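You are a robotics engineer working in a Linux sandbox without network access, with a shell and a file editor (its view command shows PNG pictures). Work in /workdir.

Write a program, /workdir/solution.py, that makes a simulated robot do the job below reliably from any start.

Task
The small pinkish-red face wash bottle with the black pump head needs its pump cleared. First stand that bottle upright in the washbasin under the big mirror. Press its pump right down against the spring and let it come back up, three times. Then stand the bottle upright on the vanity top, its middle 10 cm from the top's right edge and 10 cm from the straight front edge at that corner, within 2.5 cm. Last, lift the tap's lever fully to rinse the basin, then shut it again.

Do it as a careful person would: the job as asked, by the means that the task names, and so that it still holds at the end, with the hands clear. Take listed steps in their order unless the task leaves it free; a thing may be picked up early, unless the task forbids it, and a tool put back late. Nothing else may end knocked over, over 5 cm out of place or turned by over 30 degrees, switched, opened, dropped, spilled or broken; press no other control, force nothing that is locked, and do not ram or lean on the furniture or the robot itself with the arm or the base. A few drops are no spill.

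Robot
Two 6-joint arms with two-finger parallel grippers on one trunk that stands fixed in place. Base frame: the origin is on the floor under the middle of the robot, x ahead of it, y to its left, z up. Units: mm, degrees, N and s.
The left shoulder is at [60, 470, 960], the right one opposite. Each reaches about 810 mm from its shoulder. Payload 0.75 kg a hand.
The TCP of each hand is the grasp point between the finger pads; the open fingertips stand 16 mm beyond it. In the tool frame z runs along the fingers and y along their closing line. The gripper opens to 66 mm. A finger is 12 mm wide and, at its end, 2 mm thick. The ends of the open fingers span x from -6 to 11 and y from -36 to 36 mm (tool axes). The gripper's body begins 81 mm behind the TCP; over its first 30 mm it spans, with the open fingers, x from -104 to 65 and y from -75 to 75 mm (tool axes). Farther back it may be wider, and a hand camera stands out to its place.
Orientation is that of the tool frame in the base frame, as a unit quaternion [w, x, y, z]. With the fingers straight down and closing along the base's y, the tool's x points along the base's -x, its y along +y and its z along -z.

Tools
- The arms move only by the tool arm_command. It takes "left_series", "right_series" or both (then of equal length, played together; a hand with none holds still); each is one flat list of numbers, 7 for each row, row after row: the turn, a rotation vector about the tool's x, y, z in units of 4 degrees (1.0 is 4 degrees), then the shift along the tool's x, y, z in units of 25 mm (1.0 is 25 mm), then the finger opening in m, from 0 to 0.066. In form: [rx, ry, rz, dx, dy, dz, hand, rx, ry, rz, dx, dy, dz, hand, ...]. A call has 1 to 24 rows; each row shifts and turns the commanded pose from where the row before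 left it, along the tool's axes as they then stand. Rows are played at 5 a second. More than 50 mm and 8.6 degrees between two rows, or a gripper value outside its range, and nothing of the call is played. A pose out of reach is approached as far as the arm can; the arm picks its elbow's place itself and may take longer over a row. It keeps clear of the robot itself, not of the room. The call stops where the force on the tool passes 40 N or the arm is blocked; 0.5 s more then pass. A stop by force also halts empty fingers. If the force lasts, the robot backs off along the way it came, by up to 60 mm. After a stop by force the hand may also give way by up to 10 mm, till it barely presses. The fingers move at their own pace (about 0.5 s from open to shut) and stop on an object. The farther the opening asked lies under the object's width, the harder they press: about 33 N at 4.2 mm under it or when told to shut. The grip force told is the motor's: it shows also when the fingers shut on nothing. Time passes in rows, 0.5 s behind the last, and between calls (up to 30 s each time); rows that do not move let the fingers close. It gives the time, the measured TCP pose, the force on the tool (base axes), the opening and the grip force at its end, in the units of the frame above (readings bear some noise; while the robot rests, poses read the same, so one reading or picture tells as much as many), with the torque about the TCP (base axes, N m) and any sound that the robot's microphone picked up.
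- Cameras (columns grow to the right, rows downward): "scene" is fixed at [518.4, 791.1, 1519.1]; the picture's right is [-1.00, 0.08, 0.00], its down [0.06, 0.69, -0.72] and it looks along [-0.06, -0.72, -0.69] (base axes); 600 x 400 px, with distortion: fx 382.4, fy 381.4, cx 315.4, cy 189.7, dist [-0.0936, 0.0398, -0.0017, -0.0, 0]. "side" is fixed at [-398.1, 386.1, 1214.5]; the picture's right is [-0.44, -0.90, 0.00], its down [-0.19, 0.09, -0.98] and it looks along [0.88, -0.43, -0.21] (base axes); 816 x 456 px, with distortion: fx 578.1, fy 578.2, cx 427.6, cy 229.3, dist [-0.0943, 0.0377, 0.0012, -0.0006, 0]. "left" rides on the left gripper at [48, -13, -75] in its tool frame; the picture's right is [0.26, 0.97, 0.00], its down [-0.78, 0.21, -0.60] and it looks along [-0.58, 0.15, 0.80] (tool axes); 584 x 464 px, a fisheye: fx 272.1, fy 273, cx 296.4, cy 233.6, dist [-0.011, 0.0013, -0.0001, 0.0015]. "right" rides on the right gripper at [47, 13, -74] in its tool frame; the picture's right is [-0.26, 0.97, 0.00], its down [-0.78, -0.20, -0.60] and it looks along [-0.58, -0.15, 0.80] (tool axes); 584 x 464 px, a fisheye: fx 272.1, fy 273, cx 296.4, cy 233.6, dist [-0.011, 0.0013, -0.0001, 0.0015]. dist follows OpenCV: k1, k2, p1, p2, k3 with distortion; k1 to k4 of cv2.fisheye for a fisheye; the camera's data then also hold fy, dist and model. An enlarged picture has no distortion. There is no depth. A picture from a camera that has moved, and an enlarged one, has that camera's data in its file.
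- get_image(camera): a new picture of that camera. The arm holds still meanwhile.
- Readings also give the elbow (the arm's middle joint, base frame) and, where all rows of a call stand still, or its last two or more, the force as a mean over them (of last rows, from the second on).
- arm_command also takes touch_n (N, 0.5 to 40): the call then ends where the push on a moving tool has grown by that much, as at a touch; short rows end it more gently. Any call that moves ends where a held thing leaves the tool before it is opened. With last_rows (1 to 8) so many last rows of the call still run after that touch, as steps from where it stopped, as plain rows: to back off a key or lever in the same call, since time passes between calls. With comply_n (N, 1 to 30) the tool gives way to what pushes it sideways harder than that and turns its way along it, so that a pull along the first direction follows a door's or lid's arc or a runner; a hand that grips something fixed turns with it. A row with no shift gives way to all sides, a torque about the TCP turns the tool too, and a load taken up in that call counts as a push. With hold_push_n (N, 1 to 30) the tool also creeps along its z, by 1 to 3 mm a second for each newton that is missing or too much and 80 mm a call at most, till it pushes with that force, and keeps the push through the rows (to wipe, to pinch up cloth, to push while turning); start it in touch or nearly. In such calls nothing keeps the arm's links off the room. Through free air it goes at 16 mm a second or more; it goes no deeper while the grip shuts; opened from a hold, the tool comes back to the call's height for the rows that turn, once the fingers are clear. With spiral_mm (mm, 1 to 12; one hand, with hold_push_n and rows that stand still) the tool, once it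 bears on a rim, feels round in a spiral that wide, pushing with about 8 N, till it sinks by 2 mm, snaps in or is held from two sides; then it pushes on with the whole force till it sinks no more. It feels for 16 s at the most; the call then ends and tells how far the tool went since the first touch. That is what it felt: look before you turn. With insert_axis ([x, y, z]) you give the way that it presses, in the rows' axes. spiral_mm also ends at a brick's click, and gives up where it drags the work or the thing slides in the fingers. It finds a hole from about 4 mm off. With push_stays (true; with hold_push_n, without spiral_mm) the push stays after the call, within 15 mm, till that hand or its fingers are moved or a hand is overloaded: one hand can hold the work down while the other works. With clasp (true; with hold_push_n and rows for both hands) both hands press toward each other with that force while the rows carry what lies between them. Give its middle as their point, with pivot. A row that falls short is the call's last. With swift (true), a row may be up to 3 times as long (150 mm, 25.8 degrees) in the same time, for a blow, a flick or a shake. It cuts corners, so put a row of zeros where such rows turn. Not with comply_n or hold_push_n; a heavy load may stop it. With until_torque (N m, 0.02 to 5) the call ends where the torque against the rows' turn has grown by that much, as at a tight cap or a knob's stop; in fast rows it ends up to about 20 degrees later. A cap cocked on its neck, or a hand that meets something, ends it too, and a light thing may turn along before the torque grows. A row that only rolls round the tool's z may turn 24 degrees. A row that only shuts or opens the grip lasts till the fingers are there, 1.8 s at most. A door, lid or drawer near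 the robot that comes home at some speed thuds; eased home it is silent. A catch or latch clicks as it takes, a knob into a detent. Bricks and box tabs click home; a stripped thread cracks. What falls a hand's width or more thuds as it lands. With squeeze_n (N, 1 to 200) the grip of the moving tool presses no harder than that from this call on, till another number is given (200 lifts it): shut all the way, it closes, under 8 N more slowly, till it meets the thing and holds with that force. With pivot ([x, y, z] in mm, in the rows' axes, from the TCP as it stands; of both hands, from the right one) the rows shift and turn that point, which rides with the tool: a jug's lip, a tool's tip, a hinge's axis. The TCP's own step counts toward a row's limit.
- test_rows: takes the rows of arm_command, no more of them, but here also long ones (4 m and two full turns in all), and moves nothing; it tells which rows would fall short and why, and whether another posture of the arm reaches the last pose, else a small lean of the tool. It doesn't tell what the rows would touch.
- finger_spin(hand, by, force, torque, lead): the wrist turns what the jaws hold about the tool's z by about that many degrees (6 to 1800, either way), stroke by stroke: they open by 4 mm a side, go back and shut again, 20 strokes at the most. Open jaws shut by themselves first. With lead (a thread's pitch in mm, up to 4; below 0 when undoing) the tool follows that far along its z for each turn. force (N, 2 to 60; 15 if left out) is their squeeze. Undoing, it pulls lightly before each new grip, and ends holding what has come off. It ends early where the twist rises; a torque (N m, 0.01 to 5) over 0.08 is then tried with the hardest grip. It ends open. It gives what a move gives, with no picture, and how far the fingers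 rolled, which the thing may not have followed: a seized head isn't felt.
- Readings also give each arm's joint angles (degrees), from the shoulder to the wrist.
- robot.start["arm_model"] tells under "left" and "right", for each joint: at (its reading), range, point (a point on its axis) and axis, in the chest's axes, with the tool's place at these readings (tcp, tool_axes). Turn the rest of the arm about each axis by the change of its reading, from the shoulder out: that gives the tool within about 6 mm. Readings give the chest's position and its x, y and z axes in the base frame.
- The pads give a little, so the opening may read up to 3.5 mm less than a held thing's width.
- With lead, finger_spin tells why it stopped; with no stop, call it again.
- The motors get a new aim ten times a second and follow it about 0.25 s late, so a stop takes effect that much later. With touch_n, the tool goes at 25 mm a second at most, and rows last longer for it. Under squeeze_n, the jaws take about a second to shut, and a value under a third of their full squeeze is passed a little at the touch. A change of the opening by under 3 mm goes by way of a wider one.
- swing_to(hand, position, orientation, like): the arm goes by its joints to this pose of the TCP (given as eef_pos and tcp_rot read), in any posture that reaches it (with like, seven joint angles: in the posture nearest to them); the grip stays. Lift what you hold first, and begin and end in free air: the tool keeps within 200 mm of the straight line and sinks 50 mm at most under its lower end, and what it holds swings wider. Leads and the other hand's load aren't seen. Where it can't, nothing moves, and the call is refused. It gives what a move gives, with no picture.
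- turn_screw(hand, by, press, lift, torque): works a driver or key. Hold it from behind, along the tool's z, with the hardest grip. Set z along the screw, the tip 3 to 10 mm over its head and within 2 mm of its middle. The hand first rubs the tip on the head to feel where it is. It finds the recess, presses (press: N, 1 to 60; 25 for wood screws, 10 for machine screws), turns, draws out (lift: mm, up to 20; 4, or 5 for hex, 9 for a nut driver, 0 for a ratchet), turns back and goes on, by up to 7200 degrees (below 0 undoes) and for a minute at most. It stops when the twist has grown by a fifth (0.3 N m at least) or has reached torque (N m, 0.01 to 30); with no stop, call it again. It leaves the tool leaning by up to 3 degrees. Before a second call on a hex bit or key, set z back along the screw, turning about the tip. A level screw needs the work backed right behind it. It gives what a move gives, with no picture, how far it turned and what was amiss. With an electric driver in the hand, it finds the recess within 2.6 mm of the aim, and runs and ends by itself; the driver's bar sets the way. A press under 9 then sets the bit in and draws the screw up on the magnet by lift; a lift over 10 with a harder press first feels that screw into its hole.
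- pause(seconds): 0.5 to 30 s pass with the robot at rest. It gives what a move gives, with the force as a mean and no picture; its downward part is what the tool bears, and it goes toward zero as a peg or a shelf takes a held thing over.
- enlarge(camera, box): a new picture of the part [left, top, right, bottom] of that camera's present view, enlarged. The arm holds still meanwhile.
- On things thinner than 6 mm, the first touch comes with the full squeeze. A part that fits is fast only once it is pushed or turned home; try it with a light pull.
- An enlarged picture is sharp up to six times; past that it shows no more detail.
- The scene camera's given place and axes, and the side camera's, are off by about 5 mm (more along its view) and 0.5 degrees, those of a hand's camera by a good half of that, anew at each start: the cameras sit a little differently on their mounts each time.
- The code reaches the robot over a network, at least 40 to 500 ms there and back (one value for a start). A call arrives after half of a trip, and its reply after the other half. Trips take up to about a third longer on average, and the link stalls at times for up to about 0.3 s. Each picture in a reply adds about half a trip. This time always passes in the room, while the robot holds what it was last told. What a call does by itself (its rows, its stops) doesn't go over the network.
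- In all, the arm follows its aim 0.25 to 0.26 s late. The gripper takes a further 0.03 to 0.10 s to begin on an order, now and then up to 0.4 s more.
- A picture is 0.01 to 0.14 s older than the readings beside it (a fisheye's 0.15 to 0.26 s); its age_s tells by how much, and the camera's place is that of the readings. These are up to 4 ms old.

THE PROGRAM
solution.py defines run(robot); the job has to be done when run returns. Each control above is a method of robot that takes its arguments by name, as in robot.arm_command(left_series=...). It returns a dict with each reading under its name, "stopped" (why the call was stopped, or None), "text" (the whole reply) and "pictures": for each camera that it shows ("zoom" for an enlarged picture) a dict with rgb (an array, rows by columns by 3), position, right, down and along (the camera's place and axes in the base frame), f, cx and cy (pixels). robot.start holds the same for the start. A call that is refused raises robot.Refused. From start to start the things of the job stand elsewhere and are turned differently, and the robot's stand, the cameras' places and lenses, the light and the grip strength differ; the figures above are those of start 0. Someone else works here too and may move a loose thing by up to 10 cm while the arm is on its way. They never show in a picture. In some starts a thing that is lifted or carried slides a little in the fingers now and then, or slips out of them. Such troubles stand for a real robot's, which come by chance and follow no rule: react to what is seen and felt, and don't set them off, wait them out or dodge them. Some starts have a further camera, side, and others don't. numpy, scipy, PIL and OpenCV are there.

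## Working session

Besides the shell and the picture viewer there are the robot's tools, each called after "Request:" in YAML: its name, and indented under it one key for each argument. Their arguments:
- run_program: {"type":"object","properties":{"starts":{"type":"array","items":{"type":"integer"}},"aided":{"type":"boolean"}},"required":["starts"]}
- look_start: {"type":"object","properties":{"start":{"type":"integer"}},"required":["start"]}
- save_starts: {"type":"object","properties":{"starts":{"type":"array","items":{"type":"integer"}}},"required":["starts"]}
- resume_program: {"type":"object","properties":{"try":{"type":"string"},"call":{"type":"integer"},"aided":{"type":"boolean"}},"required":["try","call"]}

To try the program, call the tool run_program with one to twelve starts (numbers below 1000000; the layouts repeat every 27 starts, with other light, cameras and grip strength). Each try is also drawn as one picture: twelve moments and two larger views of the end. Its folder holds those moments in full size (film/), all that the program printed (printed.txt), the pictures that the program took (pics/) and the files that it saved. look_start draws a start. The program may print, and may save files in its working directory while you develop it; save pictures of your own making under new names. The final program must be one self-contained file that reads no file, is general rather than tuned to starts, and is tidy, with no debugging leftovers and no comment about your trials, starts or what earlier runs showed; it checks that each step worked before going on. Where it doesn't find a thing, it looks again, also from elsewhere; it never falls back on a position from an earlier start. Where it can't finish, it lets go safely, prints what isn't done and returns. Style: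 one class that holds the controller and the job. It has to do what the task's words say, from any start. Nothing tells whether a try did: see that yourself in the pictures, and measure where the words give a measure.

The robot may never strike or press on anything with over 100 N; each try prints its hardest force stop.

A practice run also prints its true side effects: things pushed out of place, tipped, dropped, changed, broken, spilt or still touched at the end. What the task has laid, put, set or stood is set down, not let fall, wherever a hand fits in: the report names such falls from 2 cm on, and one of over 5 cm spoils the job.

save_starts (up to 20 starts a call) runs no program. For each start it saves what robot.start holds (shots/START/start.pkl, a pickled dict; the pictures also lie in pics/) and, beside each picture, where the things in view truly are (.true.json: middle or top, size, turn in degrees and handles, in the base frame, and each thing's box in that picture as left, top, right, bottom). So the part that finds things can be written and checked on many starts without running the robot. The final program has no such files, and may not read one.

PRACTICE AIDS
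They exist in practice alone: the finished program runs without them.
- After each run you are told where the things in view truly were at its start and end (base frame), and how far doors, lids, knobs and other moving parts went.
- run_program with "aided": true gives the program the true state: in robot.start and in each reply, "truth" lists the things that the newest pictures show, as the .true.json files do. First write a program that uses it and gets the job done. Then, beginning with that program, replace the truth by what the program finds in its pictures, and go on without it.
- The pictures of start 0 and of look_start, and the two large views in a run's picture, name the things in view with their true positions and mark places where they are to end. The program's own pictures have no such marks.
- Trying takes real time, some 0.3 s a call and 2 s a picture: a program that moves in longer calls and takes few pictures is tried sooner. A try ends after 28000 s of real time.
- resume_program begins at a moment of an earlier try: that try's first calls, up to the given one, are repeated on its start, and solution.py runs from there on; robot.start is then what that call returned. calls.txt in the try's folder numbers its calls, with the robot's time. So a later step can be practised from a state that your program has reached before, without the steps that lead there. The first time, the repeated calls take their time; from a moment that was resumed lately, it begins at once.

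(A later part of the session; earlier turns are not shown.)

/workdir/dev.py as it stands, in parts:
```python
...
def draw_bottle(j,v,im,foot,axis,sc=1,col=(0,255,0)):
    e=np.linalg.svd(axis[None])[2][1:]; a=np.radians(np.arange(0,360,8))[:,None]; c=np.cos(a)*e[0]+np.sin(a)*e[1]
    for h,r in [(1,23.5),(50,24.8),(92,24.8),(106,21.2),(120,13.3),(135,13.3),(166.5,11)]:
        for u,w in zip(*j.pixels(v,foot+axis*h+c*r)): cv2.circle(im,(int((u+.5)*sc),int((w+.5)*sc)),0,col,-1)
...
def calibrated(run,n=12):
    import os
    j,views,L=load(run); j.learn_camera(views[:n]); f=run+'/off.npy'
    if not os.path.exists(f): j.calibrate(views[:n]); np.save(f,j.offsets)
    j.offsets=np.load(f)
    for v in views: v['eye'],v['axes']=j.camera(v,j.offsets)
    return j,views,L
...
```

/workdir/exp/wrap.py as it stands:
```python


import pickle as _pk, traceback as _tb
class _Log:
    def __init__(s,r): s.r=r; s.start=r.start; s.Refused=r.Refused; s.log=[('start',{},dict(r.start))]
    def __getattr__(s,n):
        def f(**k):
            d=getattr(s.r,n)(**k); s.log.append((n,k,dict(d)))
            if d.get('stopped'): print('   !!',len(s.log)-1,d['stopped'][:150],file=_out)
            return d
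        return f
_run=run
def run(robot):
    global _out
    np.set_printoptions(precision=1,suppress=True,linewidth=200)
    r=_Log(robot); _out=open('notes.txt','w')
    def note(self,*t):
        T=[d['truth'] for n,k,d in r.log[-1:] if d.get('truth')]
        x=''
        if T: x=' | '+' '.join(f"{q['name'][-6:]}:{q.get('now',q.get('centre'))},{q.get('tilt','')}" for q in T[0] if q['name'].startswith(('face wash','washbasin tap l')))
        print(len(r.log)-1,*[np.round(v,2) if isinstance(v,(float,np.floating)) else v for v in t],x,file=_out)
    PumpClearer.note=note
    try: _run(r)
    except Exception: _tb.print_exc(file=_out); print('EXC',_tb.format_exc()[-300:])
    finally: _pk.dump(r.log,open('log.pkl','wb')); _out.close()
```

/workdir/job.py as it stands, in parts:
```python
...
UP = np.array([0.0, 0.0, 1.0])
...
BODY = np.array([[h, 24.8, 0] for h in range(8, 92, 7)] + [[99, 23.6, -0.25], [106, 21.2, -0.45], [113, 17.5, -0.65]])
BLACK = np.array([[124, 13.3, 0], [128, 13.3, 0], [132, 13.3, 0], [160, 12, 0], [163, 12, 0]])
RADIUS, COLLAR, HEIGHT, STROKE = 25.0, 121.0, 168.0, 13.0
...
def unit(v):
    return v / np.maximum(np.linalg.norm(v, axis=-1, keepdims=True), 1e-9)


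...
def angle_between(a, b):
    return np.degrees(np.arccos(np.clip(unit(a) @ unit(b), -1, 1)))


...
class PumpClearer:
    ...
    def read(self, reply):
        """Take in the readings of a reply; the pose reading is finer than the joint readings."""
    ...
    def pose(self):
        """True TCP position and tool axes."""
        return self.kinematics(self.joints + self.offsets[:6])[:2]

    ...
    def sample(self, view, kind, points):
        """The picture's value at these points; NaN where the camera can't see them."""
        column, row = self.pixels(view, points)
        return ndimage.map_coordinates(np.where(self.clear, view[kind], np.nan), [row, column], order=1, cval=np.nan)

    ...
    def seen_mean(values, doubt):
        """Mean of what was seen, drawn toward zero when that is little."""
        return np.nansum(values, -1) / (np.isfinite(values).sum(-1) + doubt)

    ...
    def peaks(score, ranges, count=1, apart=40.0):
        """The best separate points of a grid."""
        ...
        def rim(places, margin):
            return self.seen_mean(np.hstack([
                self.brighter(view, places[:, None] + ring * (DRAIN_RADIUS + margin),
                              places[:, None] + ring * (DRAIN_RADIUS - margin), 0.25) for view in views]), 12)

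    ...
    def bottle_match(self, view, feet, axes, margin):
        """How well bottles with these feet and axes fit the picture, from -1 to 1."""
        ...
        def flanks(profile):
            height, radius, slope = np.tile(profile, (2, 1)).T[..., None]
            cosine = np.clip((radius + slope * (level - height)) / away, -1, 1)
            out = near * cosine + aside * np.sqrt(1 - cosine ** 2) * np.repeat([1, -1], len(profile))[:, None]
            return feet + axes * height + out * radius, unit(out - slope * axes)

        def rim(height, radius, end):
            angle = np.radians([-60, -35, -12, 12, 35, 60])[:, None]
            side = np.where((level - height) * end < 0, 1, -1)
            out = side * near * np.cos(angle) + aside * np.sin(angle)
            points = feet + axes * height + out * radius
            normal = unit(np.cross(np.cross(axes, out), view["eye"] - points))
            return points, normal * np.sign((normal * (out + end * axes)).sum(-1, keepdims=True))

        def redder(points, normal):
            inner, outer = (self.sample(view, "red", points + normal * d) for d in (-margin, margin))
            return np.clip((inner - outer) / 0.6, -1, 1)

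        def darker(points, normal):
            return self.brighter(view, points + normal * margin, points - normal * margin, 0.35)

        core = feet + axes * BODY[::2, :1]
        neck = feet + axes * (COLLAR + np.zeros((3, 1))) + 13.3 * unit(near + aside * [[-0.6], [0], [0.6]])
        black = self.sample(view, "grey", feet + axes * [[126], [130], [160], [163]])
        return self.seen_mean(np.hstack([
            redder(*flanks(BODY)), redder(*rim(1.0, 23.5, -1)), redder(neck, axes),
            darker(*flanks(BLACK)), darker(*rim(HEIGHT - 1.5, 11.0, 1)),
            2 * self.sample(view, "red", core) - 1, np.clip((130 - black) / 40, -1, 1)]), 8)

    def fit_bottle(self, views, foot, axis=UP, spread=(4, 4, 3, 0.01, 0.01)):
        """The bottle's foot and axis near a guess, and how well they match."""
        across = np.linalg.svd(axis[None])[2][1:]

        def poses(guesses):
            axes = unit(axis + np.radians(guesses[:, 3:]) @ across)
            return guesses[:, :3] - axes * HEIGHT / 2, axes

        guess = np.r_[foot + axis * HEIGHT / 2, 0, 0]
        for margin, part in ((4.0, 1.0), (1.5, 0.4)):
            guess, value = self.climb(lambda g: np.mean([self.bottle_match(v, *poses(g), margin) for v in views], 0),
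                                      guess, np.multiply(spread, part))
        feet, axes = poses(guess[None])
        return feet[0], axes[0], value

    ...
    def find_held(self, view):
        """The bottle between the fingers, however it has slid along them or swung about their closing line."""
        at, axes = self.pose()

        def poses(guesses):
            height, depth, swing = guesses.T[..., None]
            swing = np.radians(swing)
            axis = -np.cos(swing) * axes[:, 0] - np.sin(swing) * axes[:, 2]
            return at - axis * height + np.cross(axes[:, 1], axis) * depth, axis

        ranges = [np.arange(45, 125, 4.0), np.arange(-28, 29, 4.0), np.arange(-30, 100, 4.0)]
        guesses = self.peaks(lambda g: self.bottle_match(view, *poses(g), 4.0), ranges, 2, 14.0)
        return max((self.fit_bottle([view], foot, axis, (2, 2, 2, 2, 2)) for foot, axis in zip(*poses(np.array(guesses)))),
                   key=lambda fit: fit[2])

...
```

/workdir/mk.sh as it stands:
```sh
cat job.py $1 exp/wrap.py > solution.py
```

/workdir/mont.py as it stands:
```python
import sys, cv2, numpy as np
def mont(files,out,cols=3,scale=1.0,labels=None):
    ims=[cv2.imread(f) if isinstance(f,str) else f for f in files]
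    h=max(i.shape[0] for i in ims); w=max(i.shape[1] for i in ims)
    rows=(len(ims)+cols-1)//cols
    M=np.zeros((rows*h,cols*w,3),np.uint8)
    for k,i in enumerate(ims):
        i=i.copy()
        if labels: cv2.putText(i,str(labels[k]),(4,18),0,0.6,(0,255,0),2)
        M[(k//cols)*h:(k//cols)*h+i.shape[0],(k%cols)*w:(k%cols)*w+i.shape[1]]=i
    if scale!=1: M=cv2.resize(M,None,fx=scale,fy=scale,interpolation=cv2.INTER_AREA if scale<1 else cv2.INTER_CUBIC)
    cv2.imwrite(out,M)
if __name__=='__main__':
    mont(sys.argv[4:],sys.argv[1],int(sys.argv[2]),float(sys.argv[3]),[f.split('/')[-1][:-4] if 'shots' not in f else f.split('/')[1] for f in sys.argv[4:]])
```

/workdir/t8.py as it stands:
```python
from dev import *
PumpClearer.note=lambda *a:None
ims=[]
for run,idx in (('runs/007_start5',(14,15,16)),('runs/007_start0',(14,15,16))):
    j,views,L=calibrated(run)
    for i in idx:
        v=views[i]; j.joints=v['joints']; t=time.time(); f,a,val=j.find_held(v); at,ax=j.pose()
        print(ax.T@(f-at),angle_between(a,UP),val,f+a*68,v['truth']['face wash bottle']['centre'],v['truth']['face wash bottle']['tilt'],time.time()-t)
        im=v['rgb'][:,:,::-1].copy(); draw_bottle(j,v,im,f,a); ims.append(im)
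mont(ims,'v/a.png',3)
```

View /workdir/v/a.png

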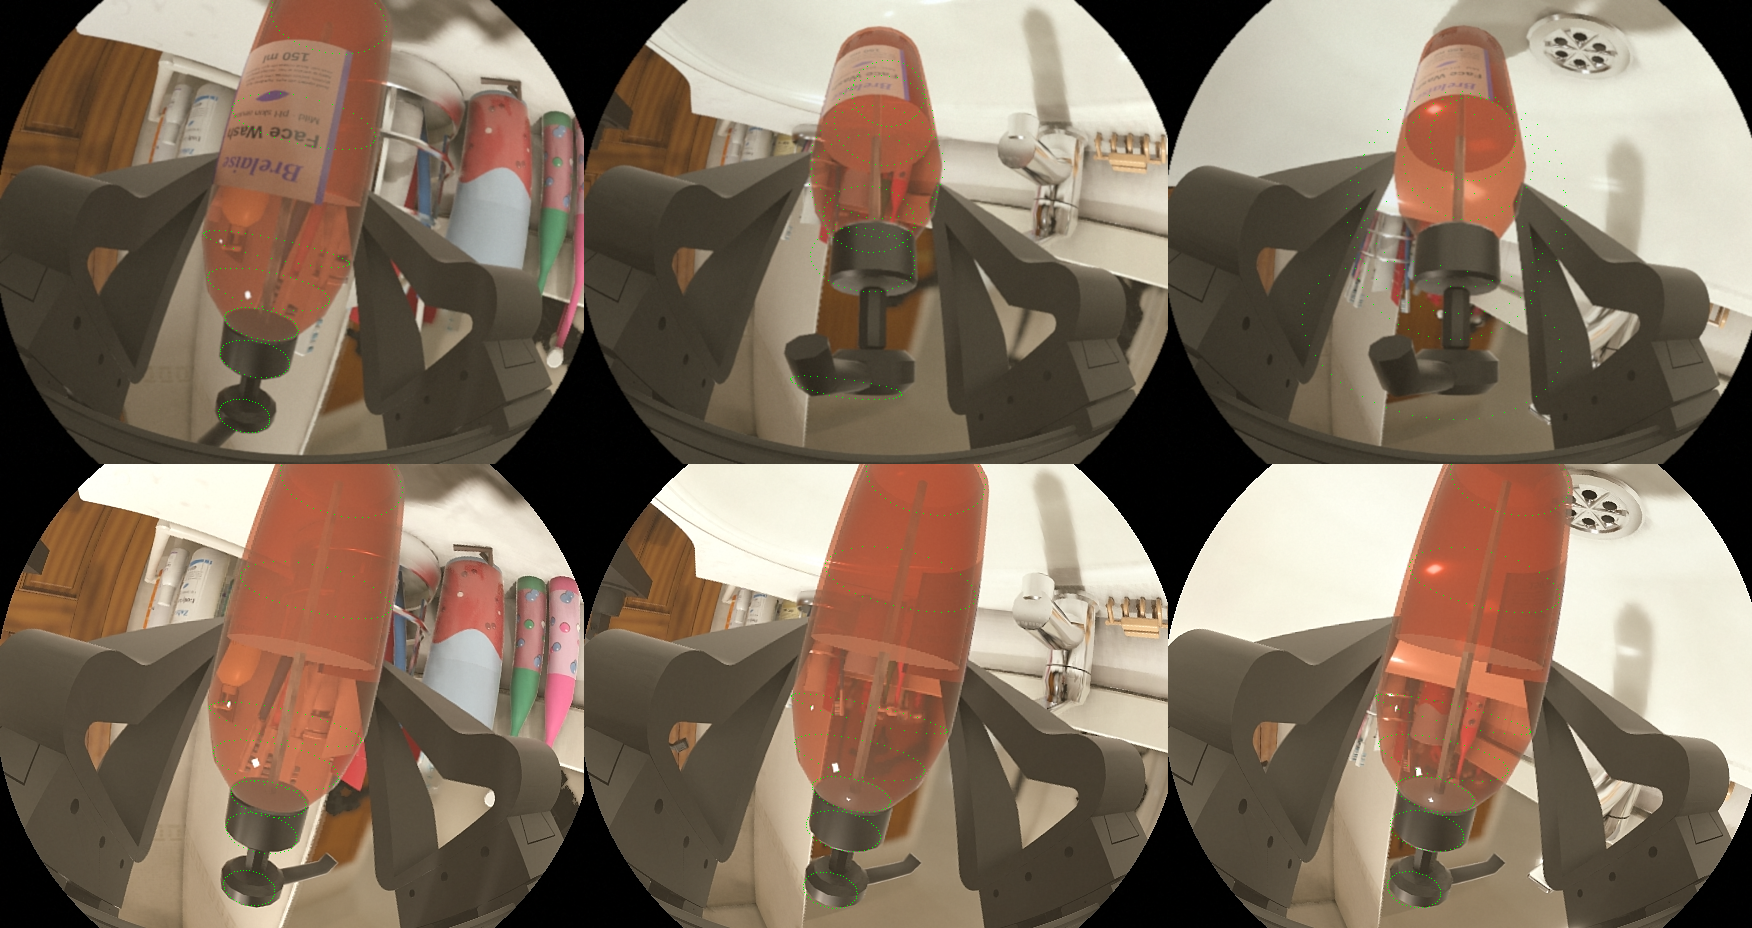

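```bash
cd /workdir && cat > t9.py <<'E'
from dev import *
PumpClearer.note=lambda *a:None
j,views,L=calibrated('runs/007_start5')
ims=[]
for i in (15,16):
    v=views[i]; j.joints=v['joints']; at,axes=j.pose()
    def poses(guesses):
        height, depth, swing = guesses.T[..., None]
        swing = np.radians(swing)
        axis = -np.cos(swing) * axes[:, 0] - np.sin(swing) * axes[:, 2]
        return at - axis * height + np.cross(axes[:, 1], axis) * depth, axis
    for sw in range(55,85,5):
        g=j.peaks(lambda g:j.bottle_match(v,*poses(g),1.5),[np.arange(60,125,1.),np.arange(-25,25,1.),[sw]])[0]
        f,a=poses(g[None]); print(i,g,angle_between(a[0],UP),j.bottle_match(v,f,a,1.5)*100,j.bottle_match(v,f,a,4)*100)
        if sw in (60,65,70) :
            im=v['rgb'][:,:,::-1].copy(); draw_bottle(j,v,im,f[0],a[0]); ims.append(im[:,150:430])
mont(ims,'v/a.png',6,1.15)
E
python3 t9.py
```

```text
15 [110.  -6.  55.] 23.425092891784868 [29.3] [39.9]
15 [80.  9. 60.] 28.418838240545465 [32.1] [44.4]
15 [79.  7. 65.] 33.414323765769076 [36.6] [48.7]
15 [109.   2.  70.] 38.41086605879987 [41.4] [57.6]
15 [109.  -3.  75.] 43.40809537459146 [51.2] [56.7]
15 [108.  -6.  80.] 48.40579371263933 [50.7] [59.6]
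16 [110.  -6.  55.] 23.103176260328578 [31.7] [43.]
16 [107.   9.  60.] 28.102489782383365 [34.] [48.1]
16 [108.   6.  65.] 33.101996567118924 [39.4] [52.4]
16 [109.   2.  70.] 38.101620060757746 [46.2] [63.1]
16 [109.  -3.  75.] 43.101319134264145 [55.] [63.7]
16 [108.  -6.  80.] 48.10106966205835 [51.6] [64.7]
```

View /workdir/v/a.png

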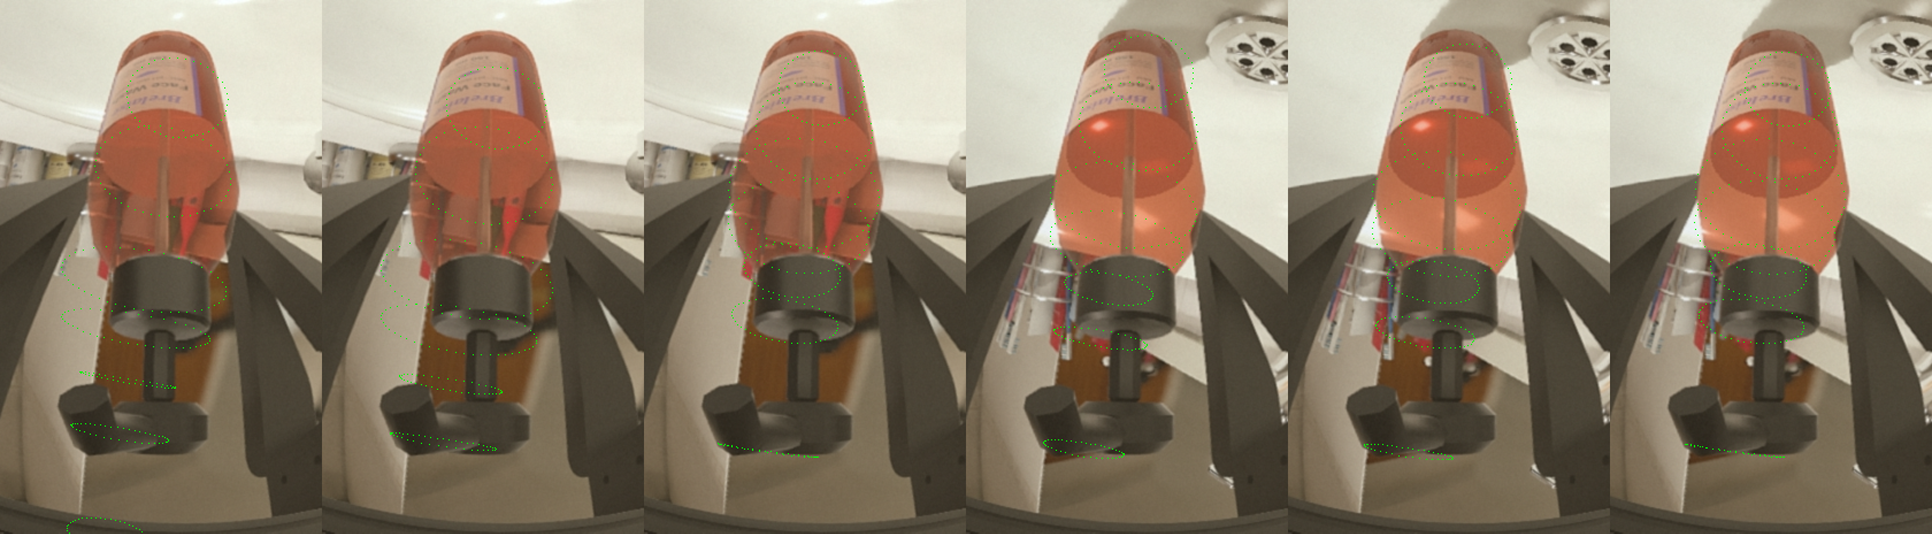

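```bash
cd /workdir && python3 - <<'E'
s=open('job.py').read()
s=s.replace("[132, 13.3, 0], [160, 12, 0]","[132, 13.3, 0], [145, 3.8, 0], [150, 3.8, 0], [160, 12, 0]")
s=s.replace("            return feet + axes * height + out * radius, unit(out - slope * axes)\n","            return feet + axes * height + out * radius, unit(out - slope * axes) * (cosine < 1)\n")
s=s.replace("foot, axis, (2, 2, 2, 2, 2))","foot, axis, (3, 3, 3, 4, 4))")
open('job.py','w').write(s)
E
python3 t8.py
```

```text
[66.5  0.1 41.9] 0.3694692177233245 0.6422340075174967 [581.5 -46.6 935.2] [580.0, -38.0, 937.0] 0 0.6656429767608643
[ 45.6  -8.7 100.1] 33.29972399228656 0.5876984898048111 [546.4 269.2 918.2] [543.0, 274.0, 921.0] 33 1.0249924659729004
[-2.7 -8.2 91.3] 66.9234408457243 0.6703711373465402 [537.6 270.9 805.1] [541.0, 270.0, 792.0] 33 0.926948070526123
[68.5  1.1 41.3] 0.790973053965011 0.6811749140421549 [528.4  34.8 936.3] [531.0, 38.0, 939.0] 1 0.7274734973907471
[69.4  0.5 45.9] 4.4878403918312255 0.6105302361881032 [479.  343.5 940.8] [483.0, 344.0, 946.0] 1 0.7148115634918213
[68.   1.4 43.1] 2.993093156451015 0.6428380542331271 [479.3 341.3 808.5] [483.0, 344.0, 811.0] 3 0.8336927890777588
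```

View /workdir/v/a.png

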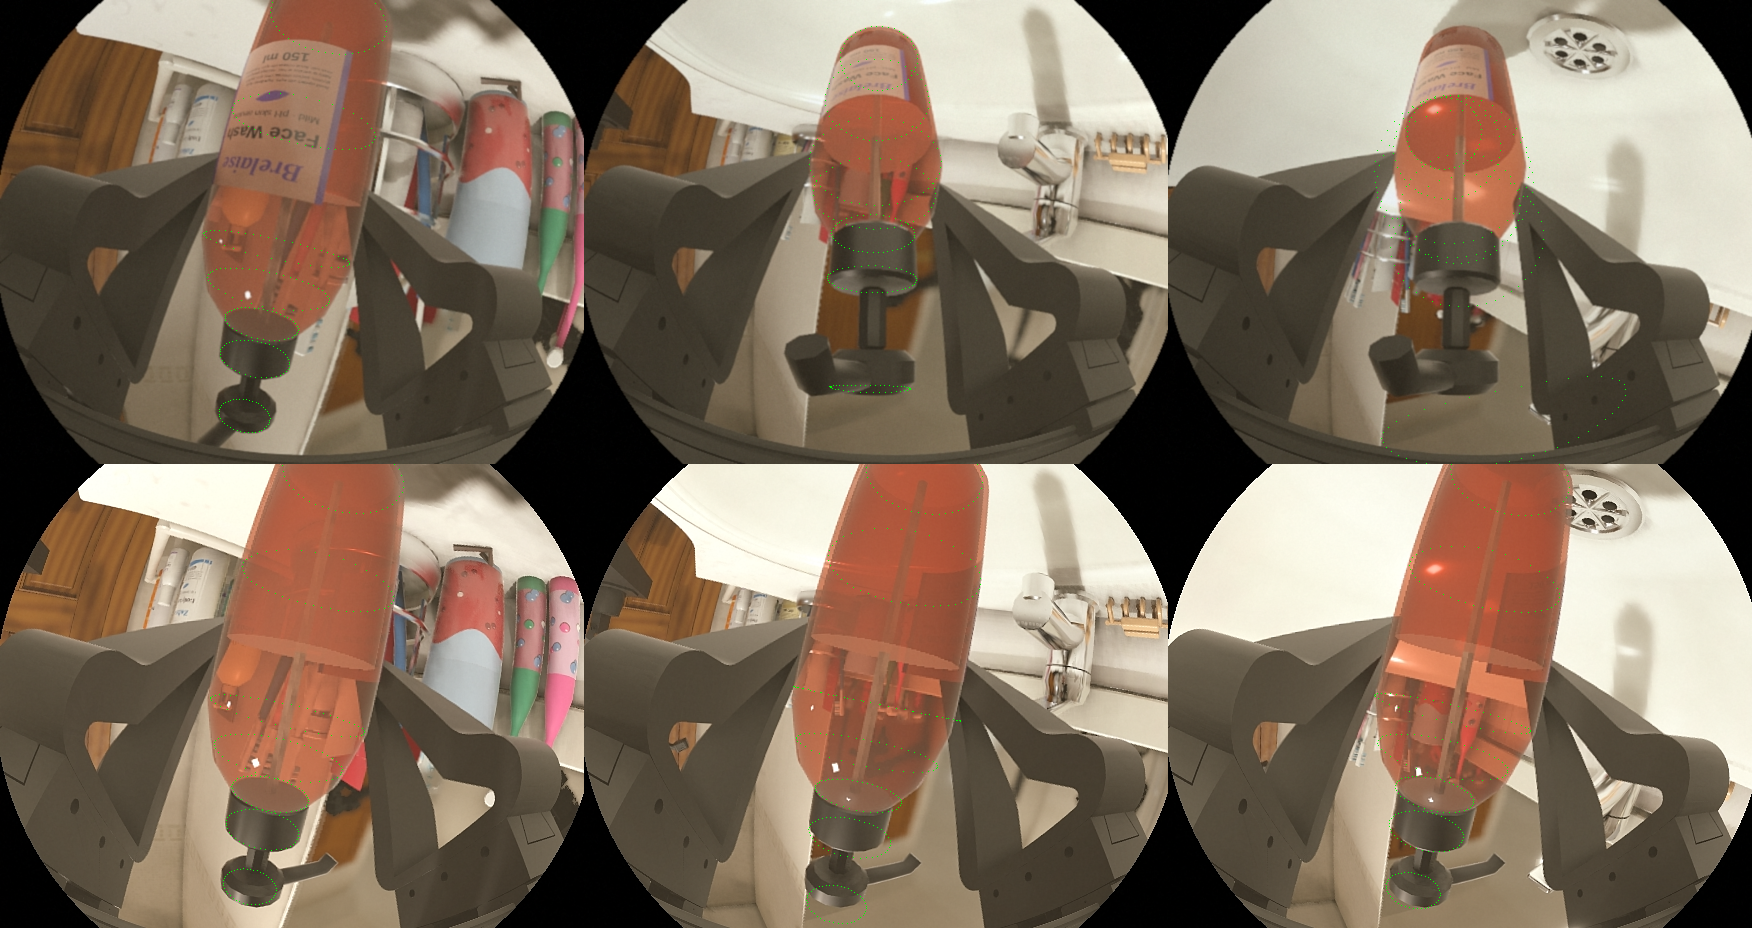

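```bash
cd /workdir && python3 - <<'E'
s=open('job.py').read()
old=s[s.index("        core = feet + axes * BODY[::2, :1]"):s.index("    def fit_bottle")]
s=s.replace(old,'''        core = feet + axes * BODY[::2, :1]
        neck = feet + axes * COLLAR + 13.3 * unit(near + aside * np.linspace(-1, 1, 5)[:, None])
        black = self.sample(view, "grey", feet + axes * [[126], [130], [160], [163]])
        parts = [(0.30, redder(*flanks(BODY))), (0.08, redder(*rim(1.0, 23.5, -1))), (0.10, redder(neck, axes)),
                 (0.20, darker(*flanks(BLACK))), (0.10, darker(*rim(HEIGHT - 1.5, 11.0, 1))),
                 (0.12, 2 * self.sample(view, "red", core) - 1), (0.10, np.clip((130 - black) / 40, -1, 1))]
        return sum(weight * self.seen_mean(values, 0.15 * values.shape[1]) for weight, values in parts)

''')
open('job.py','w').write(s)
E
python3 t8.py
```

```text
[67.1  0.4 41.1] 0.6317830314900732 0.5900753770503809 [581.4 -46.3 935.1] [580.0, -38.0, 937.0] 0 0.6909458637237549
[ 25.1   2.9 107.5] 42.22638360684777 0.5103077763849658 [555.5 264.9 925.6] [543.0, 274.0, 921.0] 33 0.761023759841919
[ 24.3   4.5 107. ] 42.515523865505614 0.5599801055551265 [553.1 262.  797.2] [541.0, 270.0, 792.0] 33 0.6942636966705322
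[69.3  1.1 42.9] 0.6627507240357138 0.6296085492476303 [528.1  35.1 934.8] [531.0, 38.0, 939.0] 1 0.9046964645385742
[68.8  1.2 43.6] 1.652829364856007 0.5944725528886546 [480.  341.2 942.6] [483.0, 344.0, 946.0] 1 0.691849946975708
[66.4  4.3 45.7] 4.595556425549325 0.5901792810158697 [481.2 340.8 808.3] [483.0, 344.0, 811.0] 3 0.7350420951843262
```

View /workdir/v/a.png

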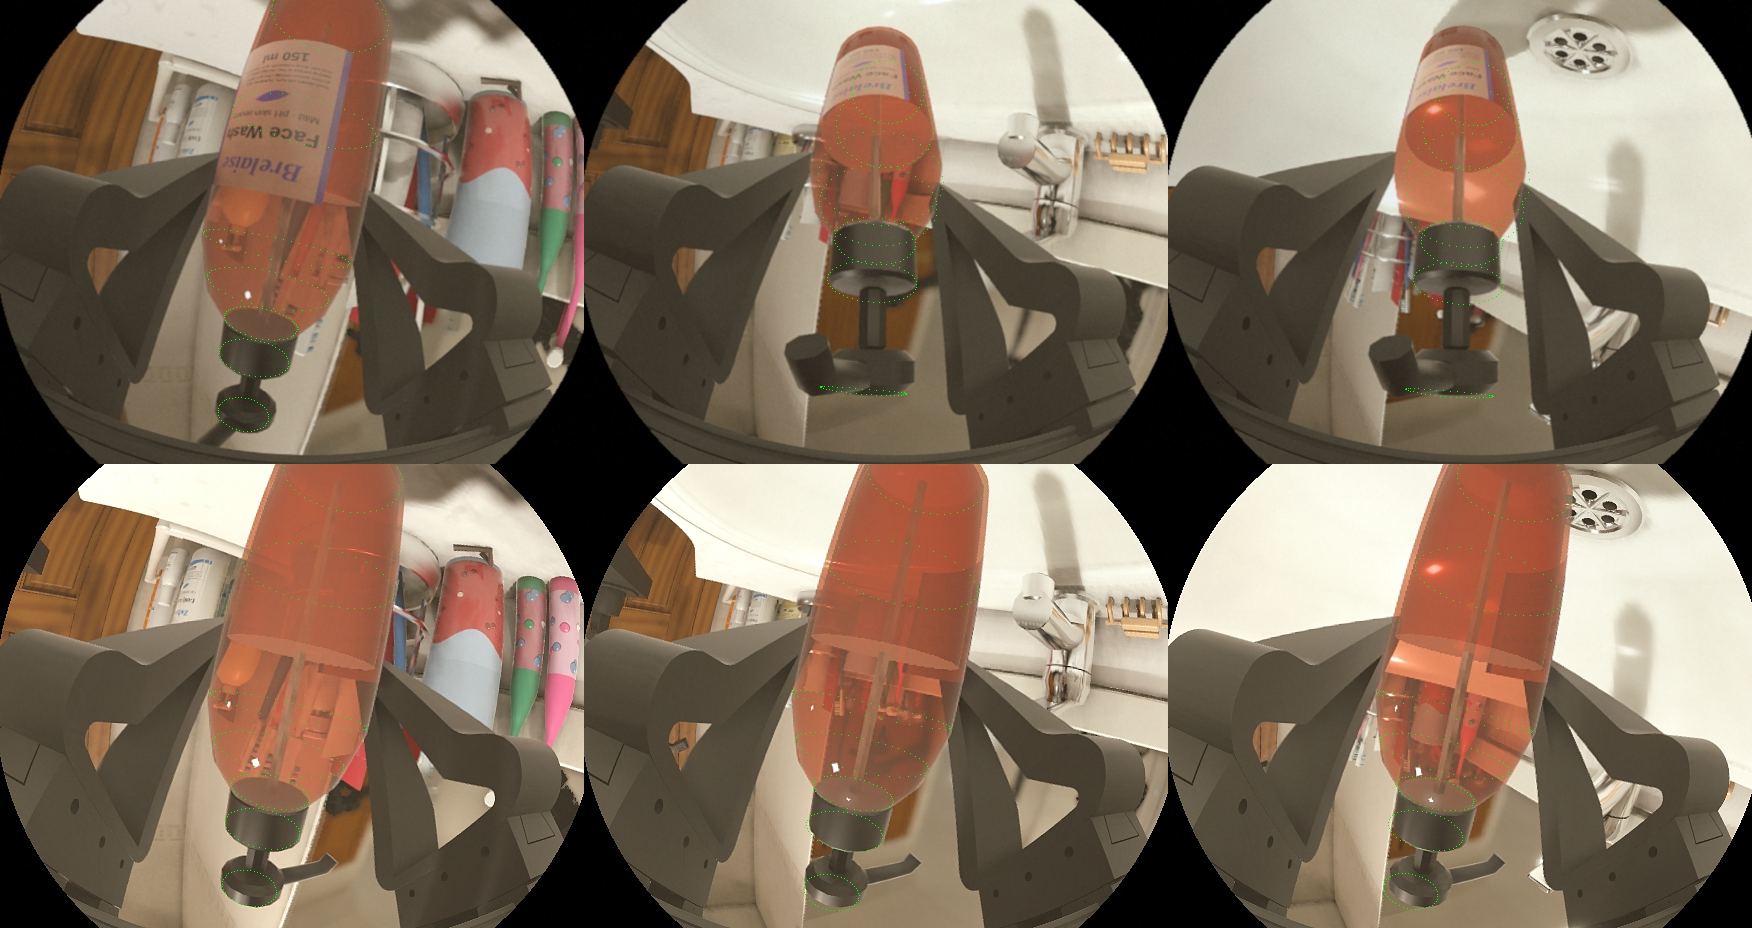

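```bash
cd /workdir && ./mk.sh && cat > sumup.py <<'E'
import sys,glob,re
for run in sorted(glob.glob(f'runs/{sys.argv[1]}_*')):
    print('==',run)
    for l in open(run+'/notes.txt'):
        if ' feel ' in l and len(sys.argv)<3: continue
        l=l.rstrip().replace('.0,',',').replace('.0]',']').replace('e pump:-0,','').replace('lever:-0,','').replace('None','')
        print(re.sub(r'\s+',' ',l)[:170])
E
```

```text
(no output)
```

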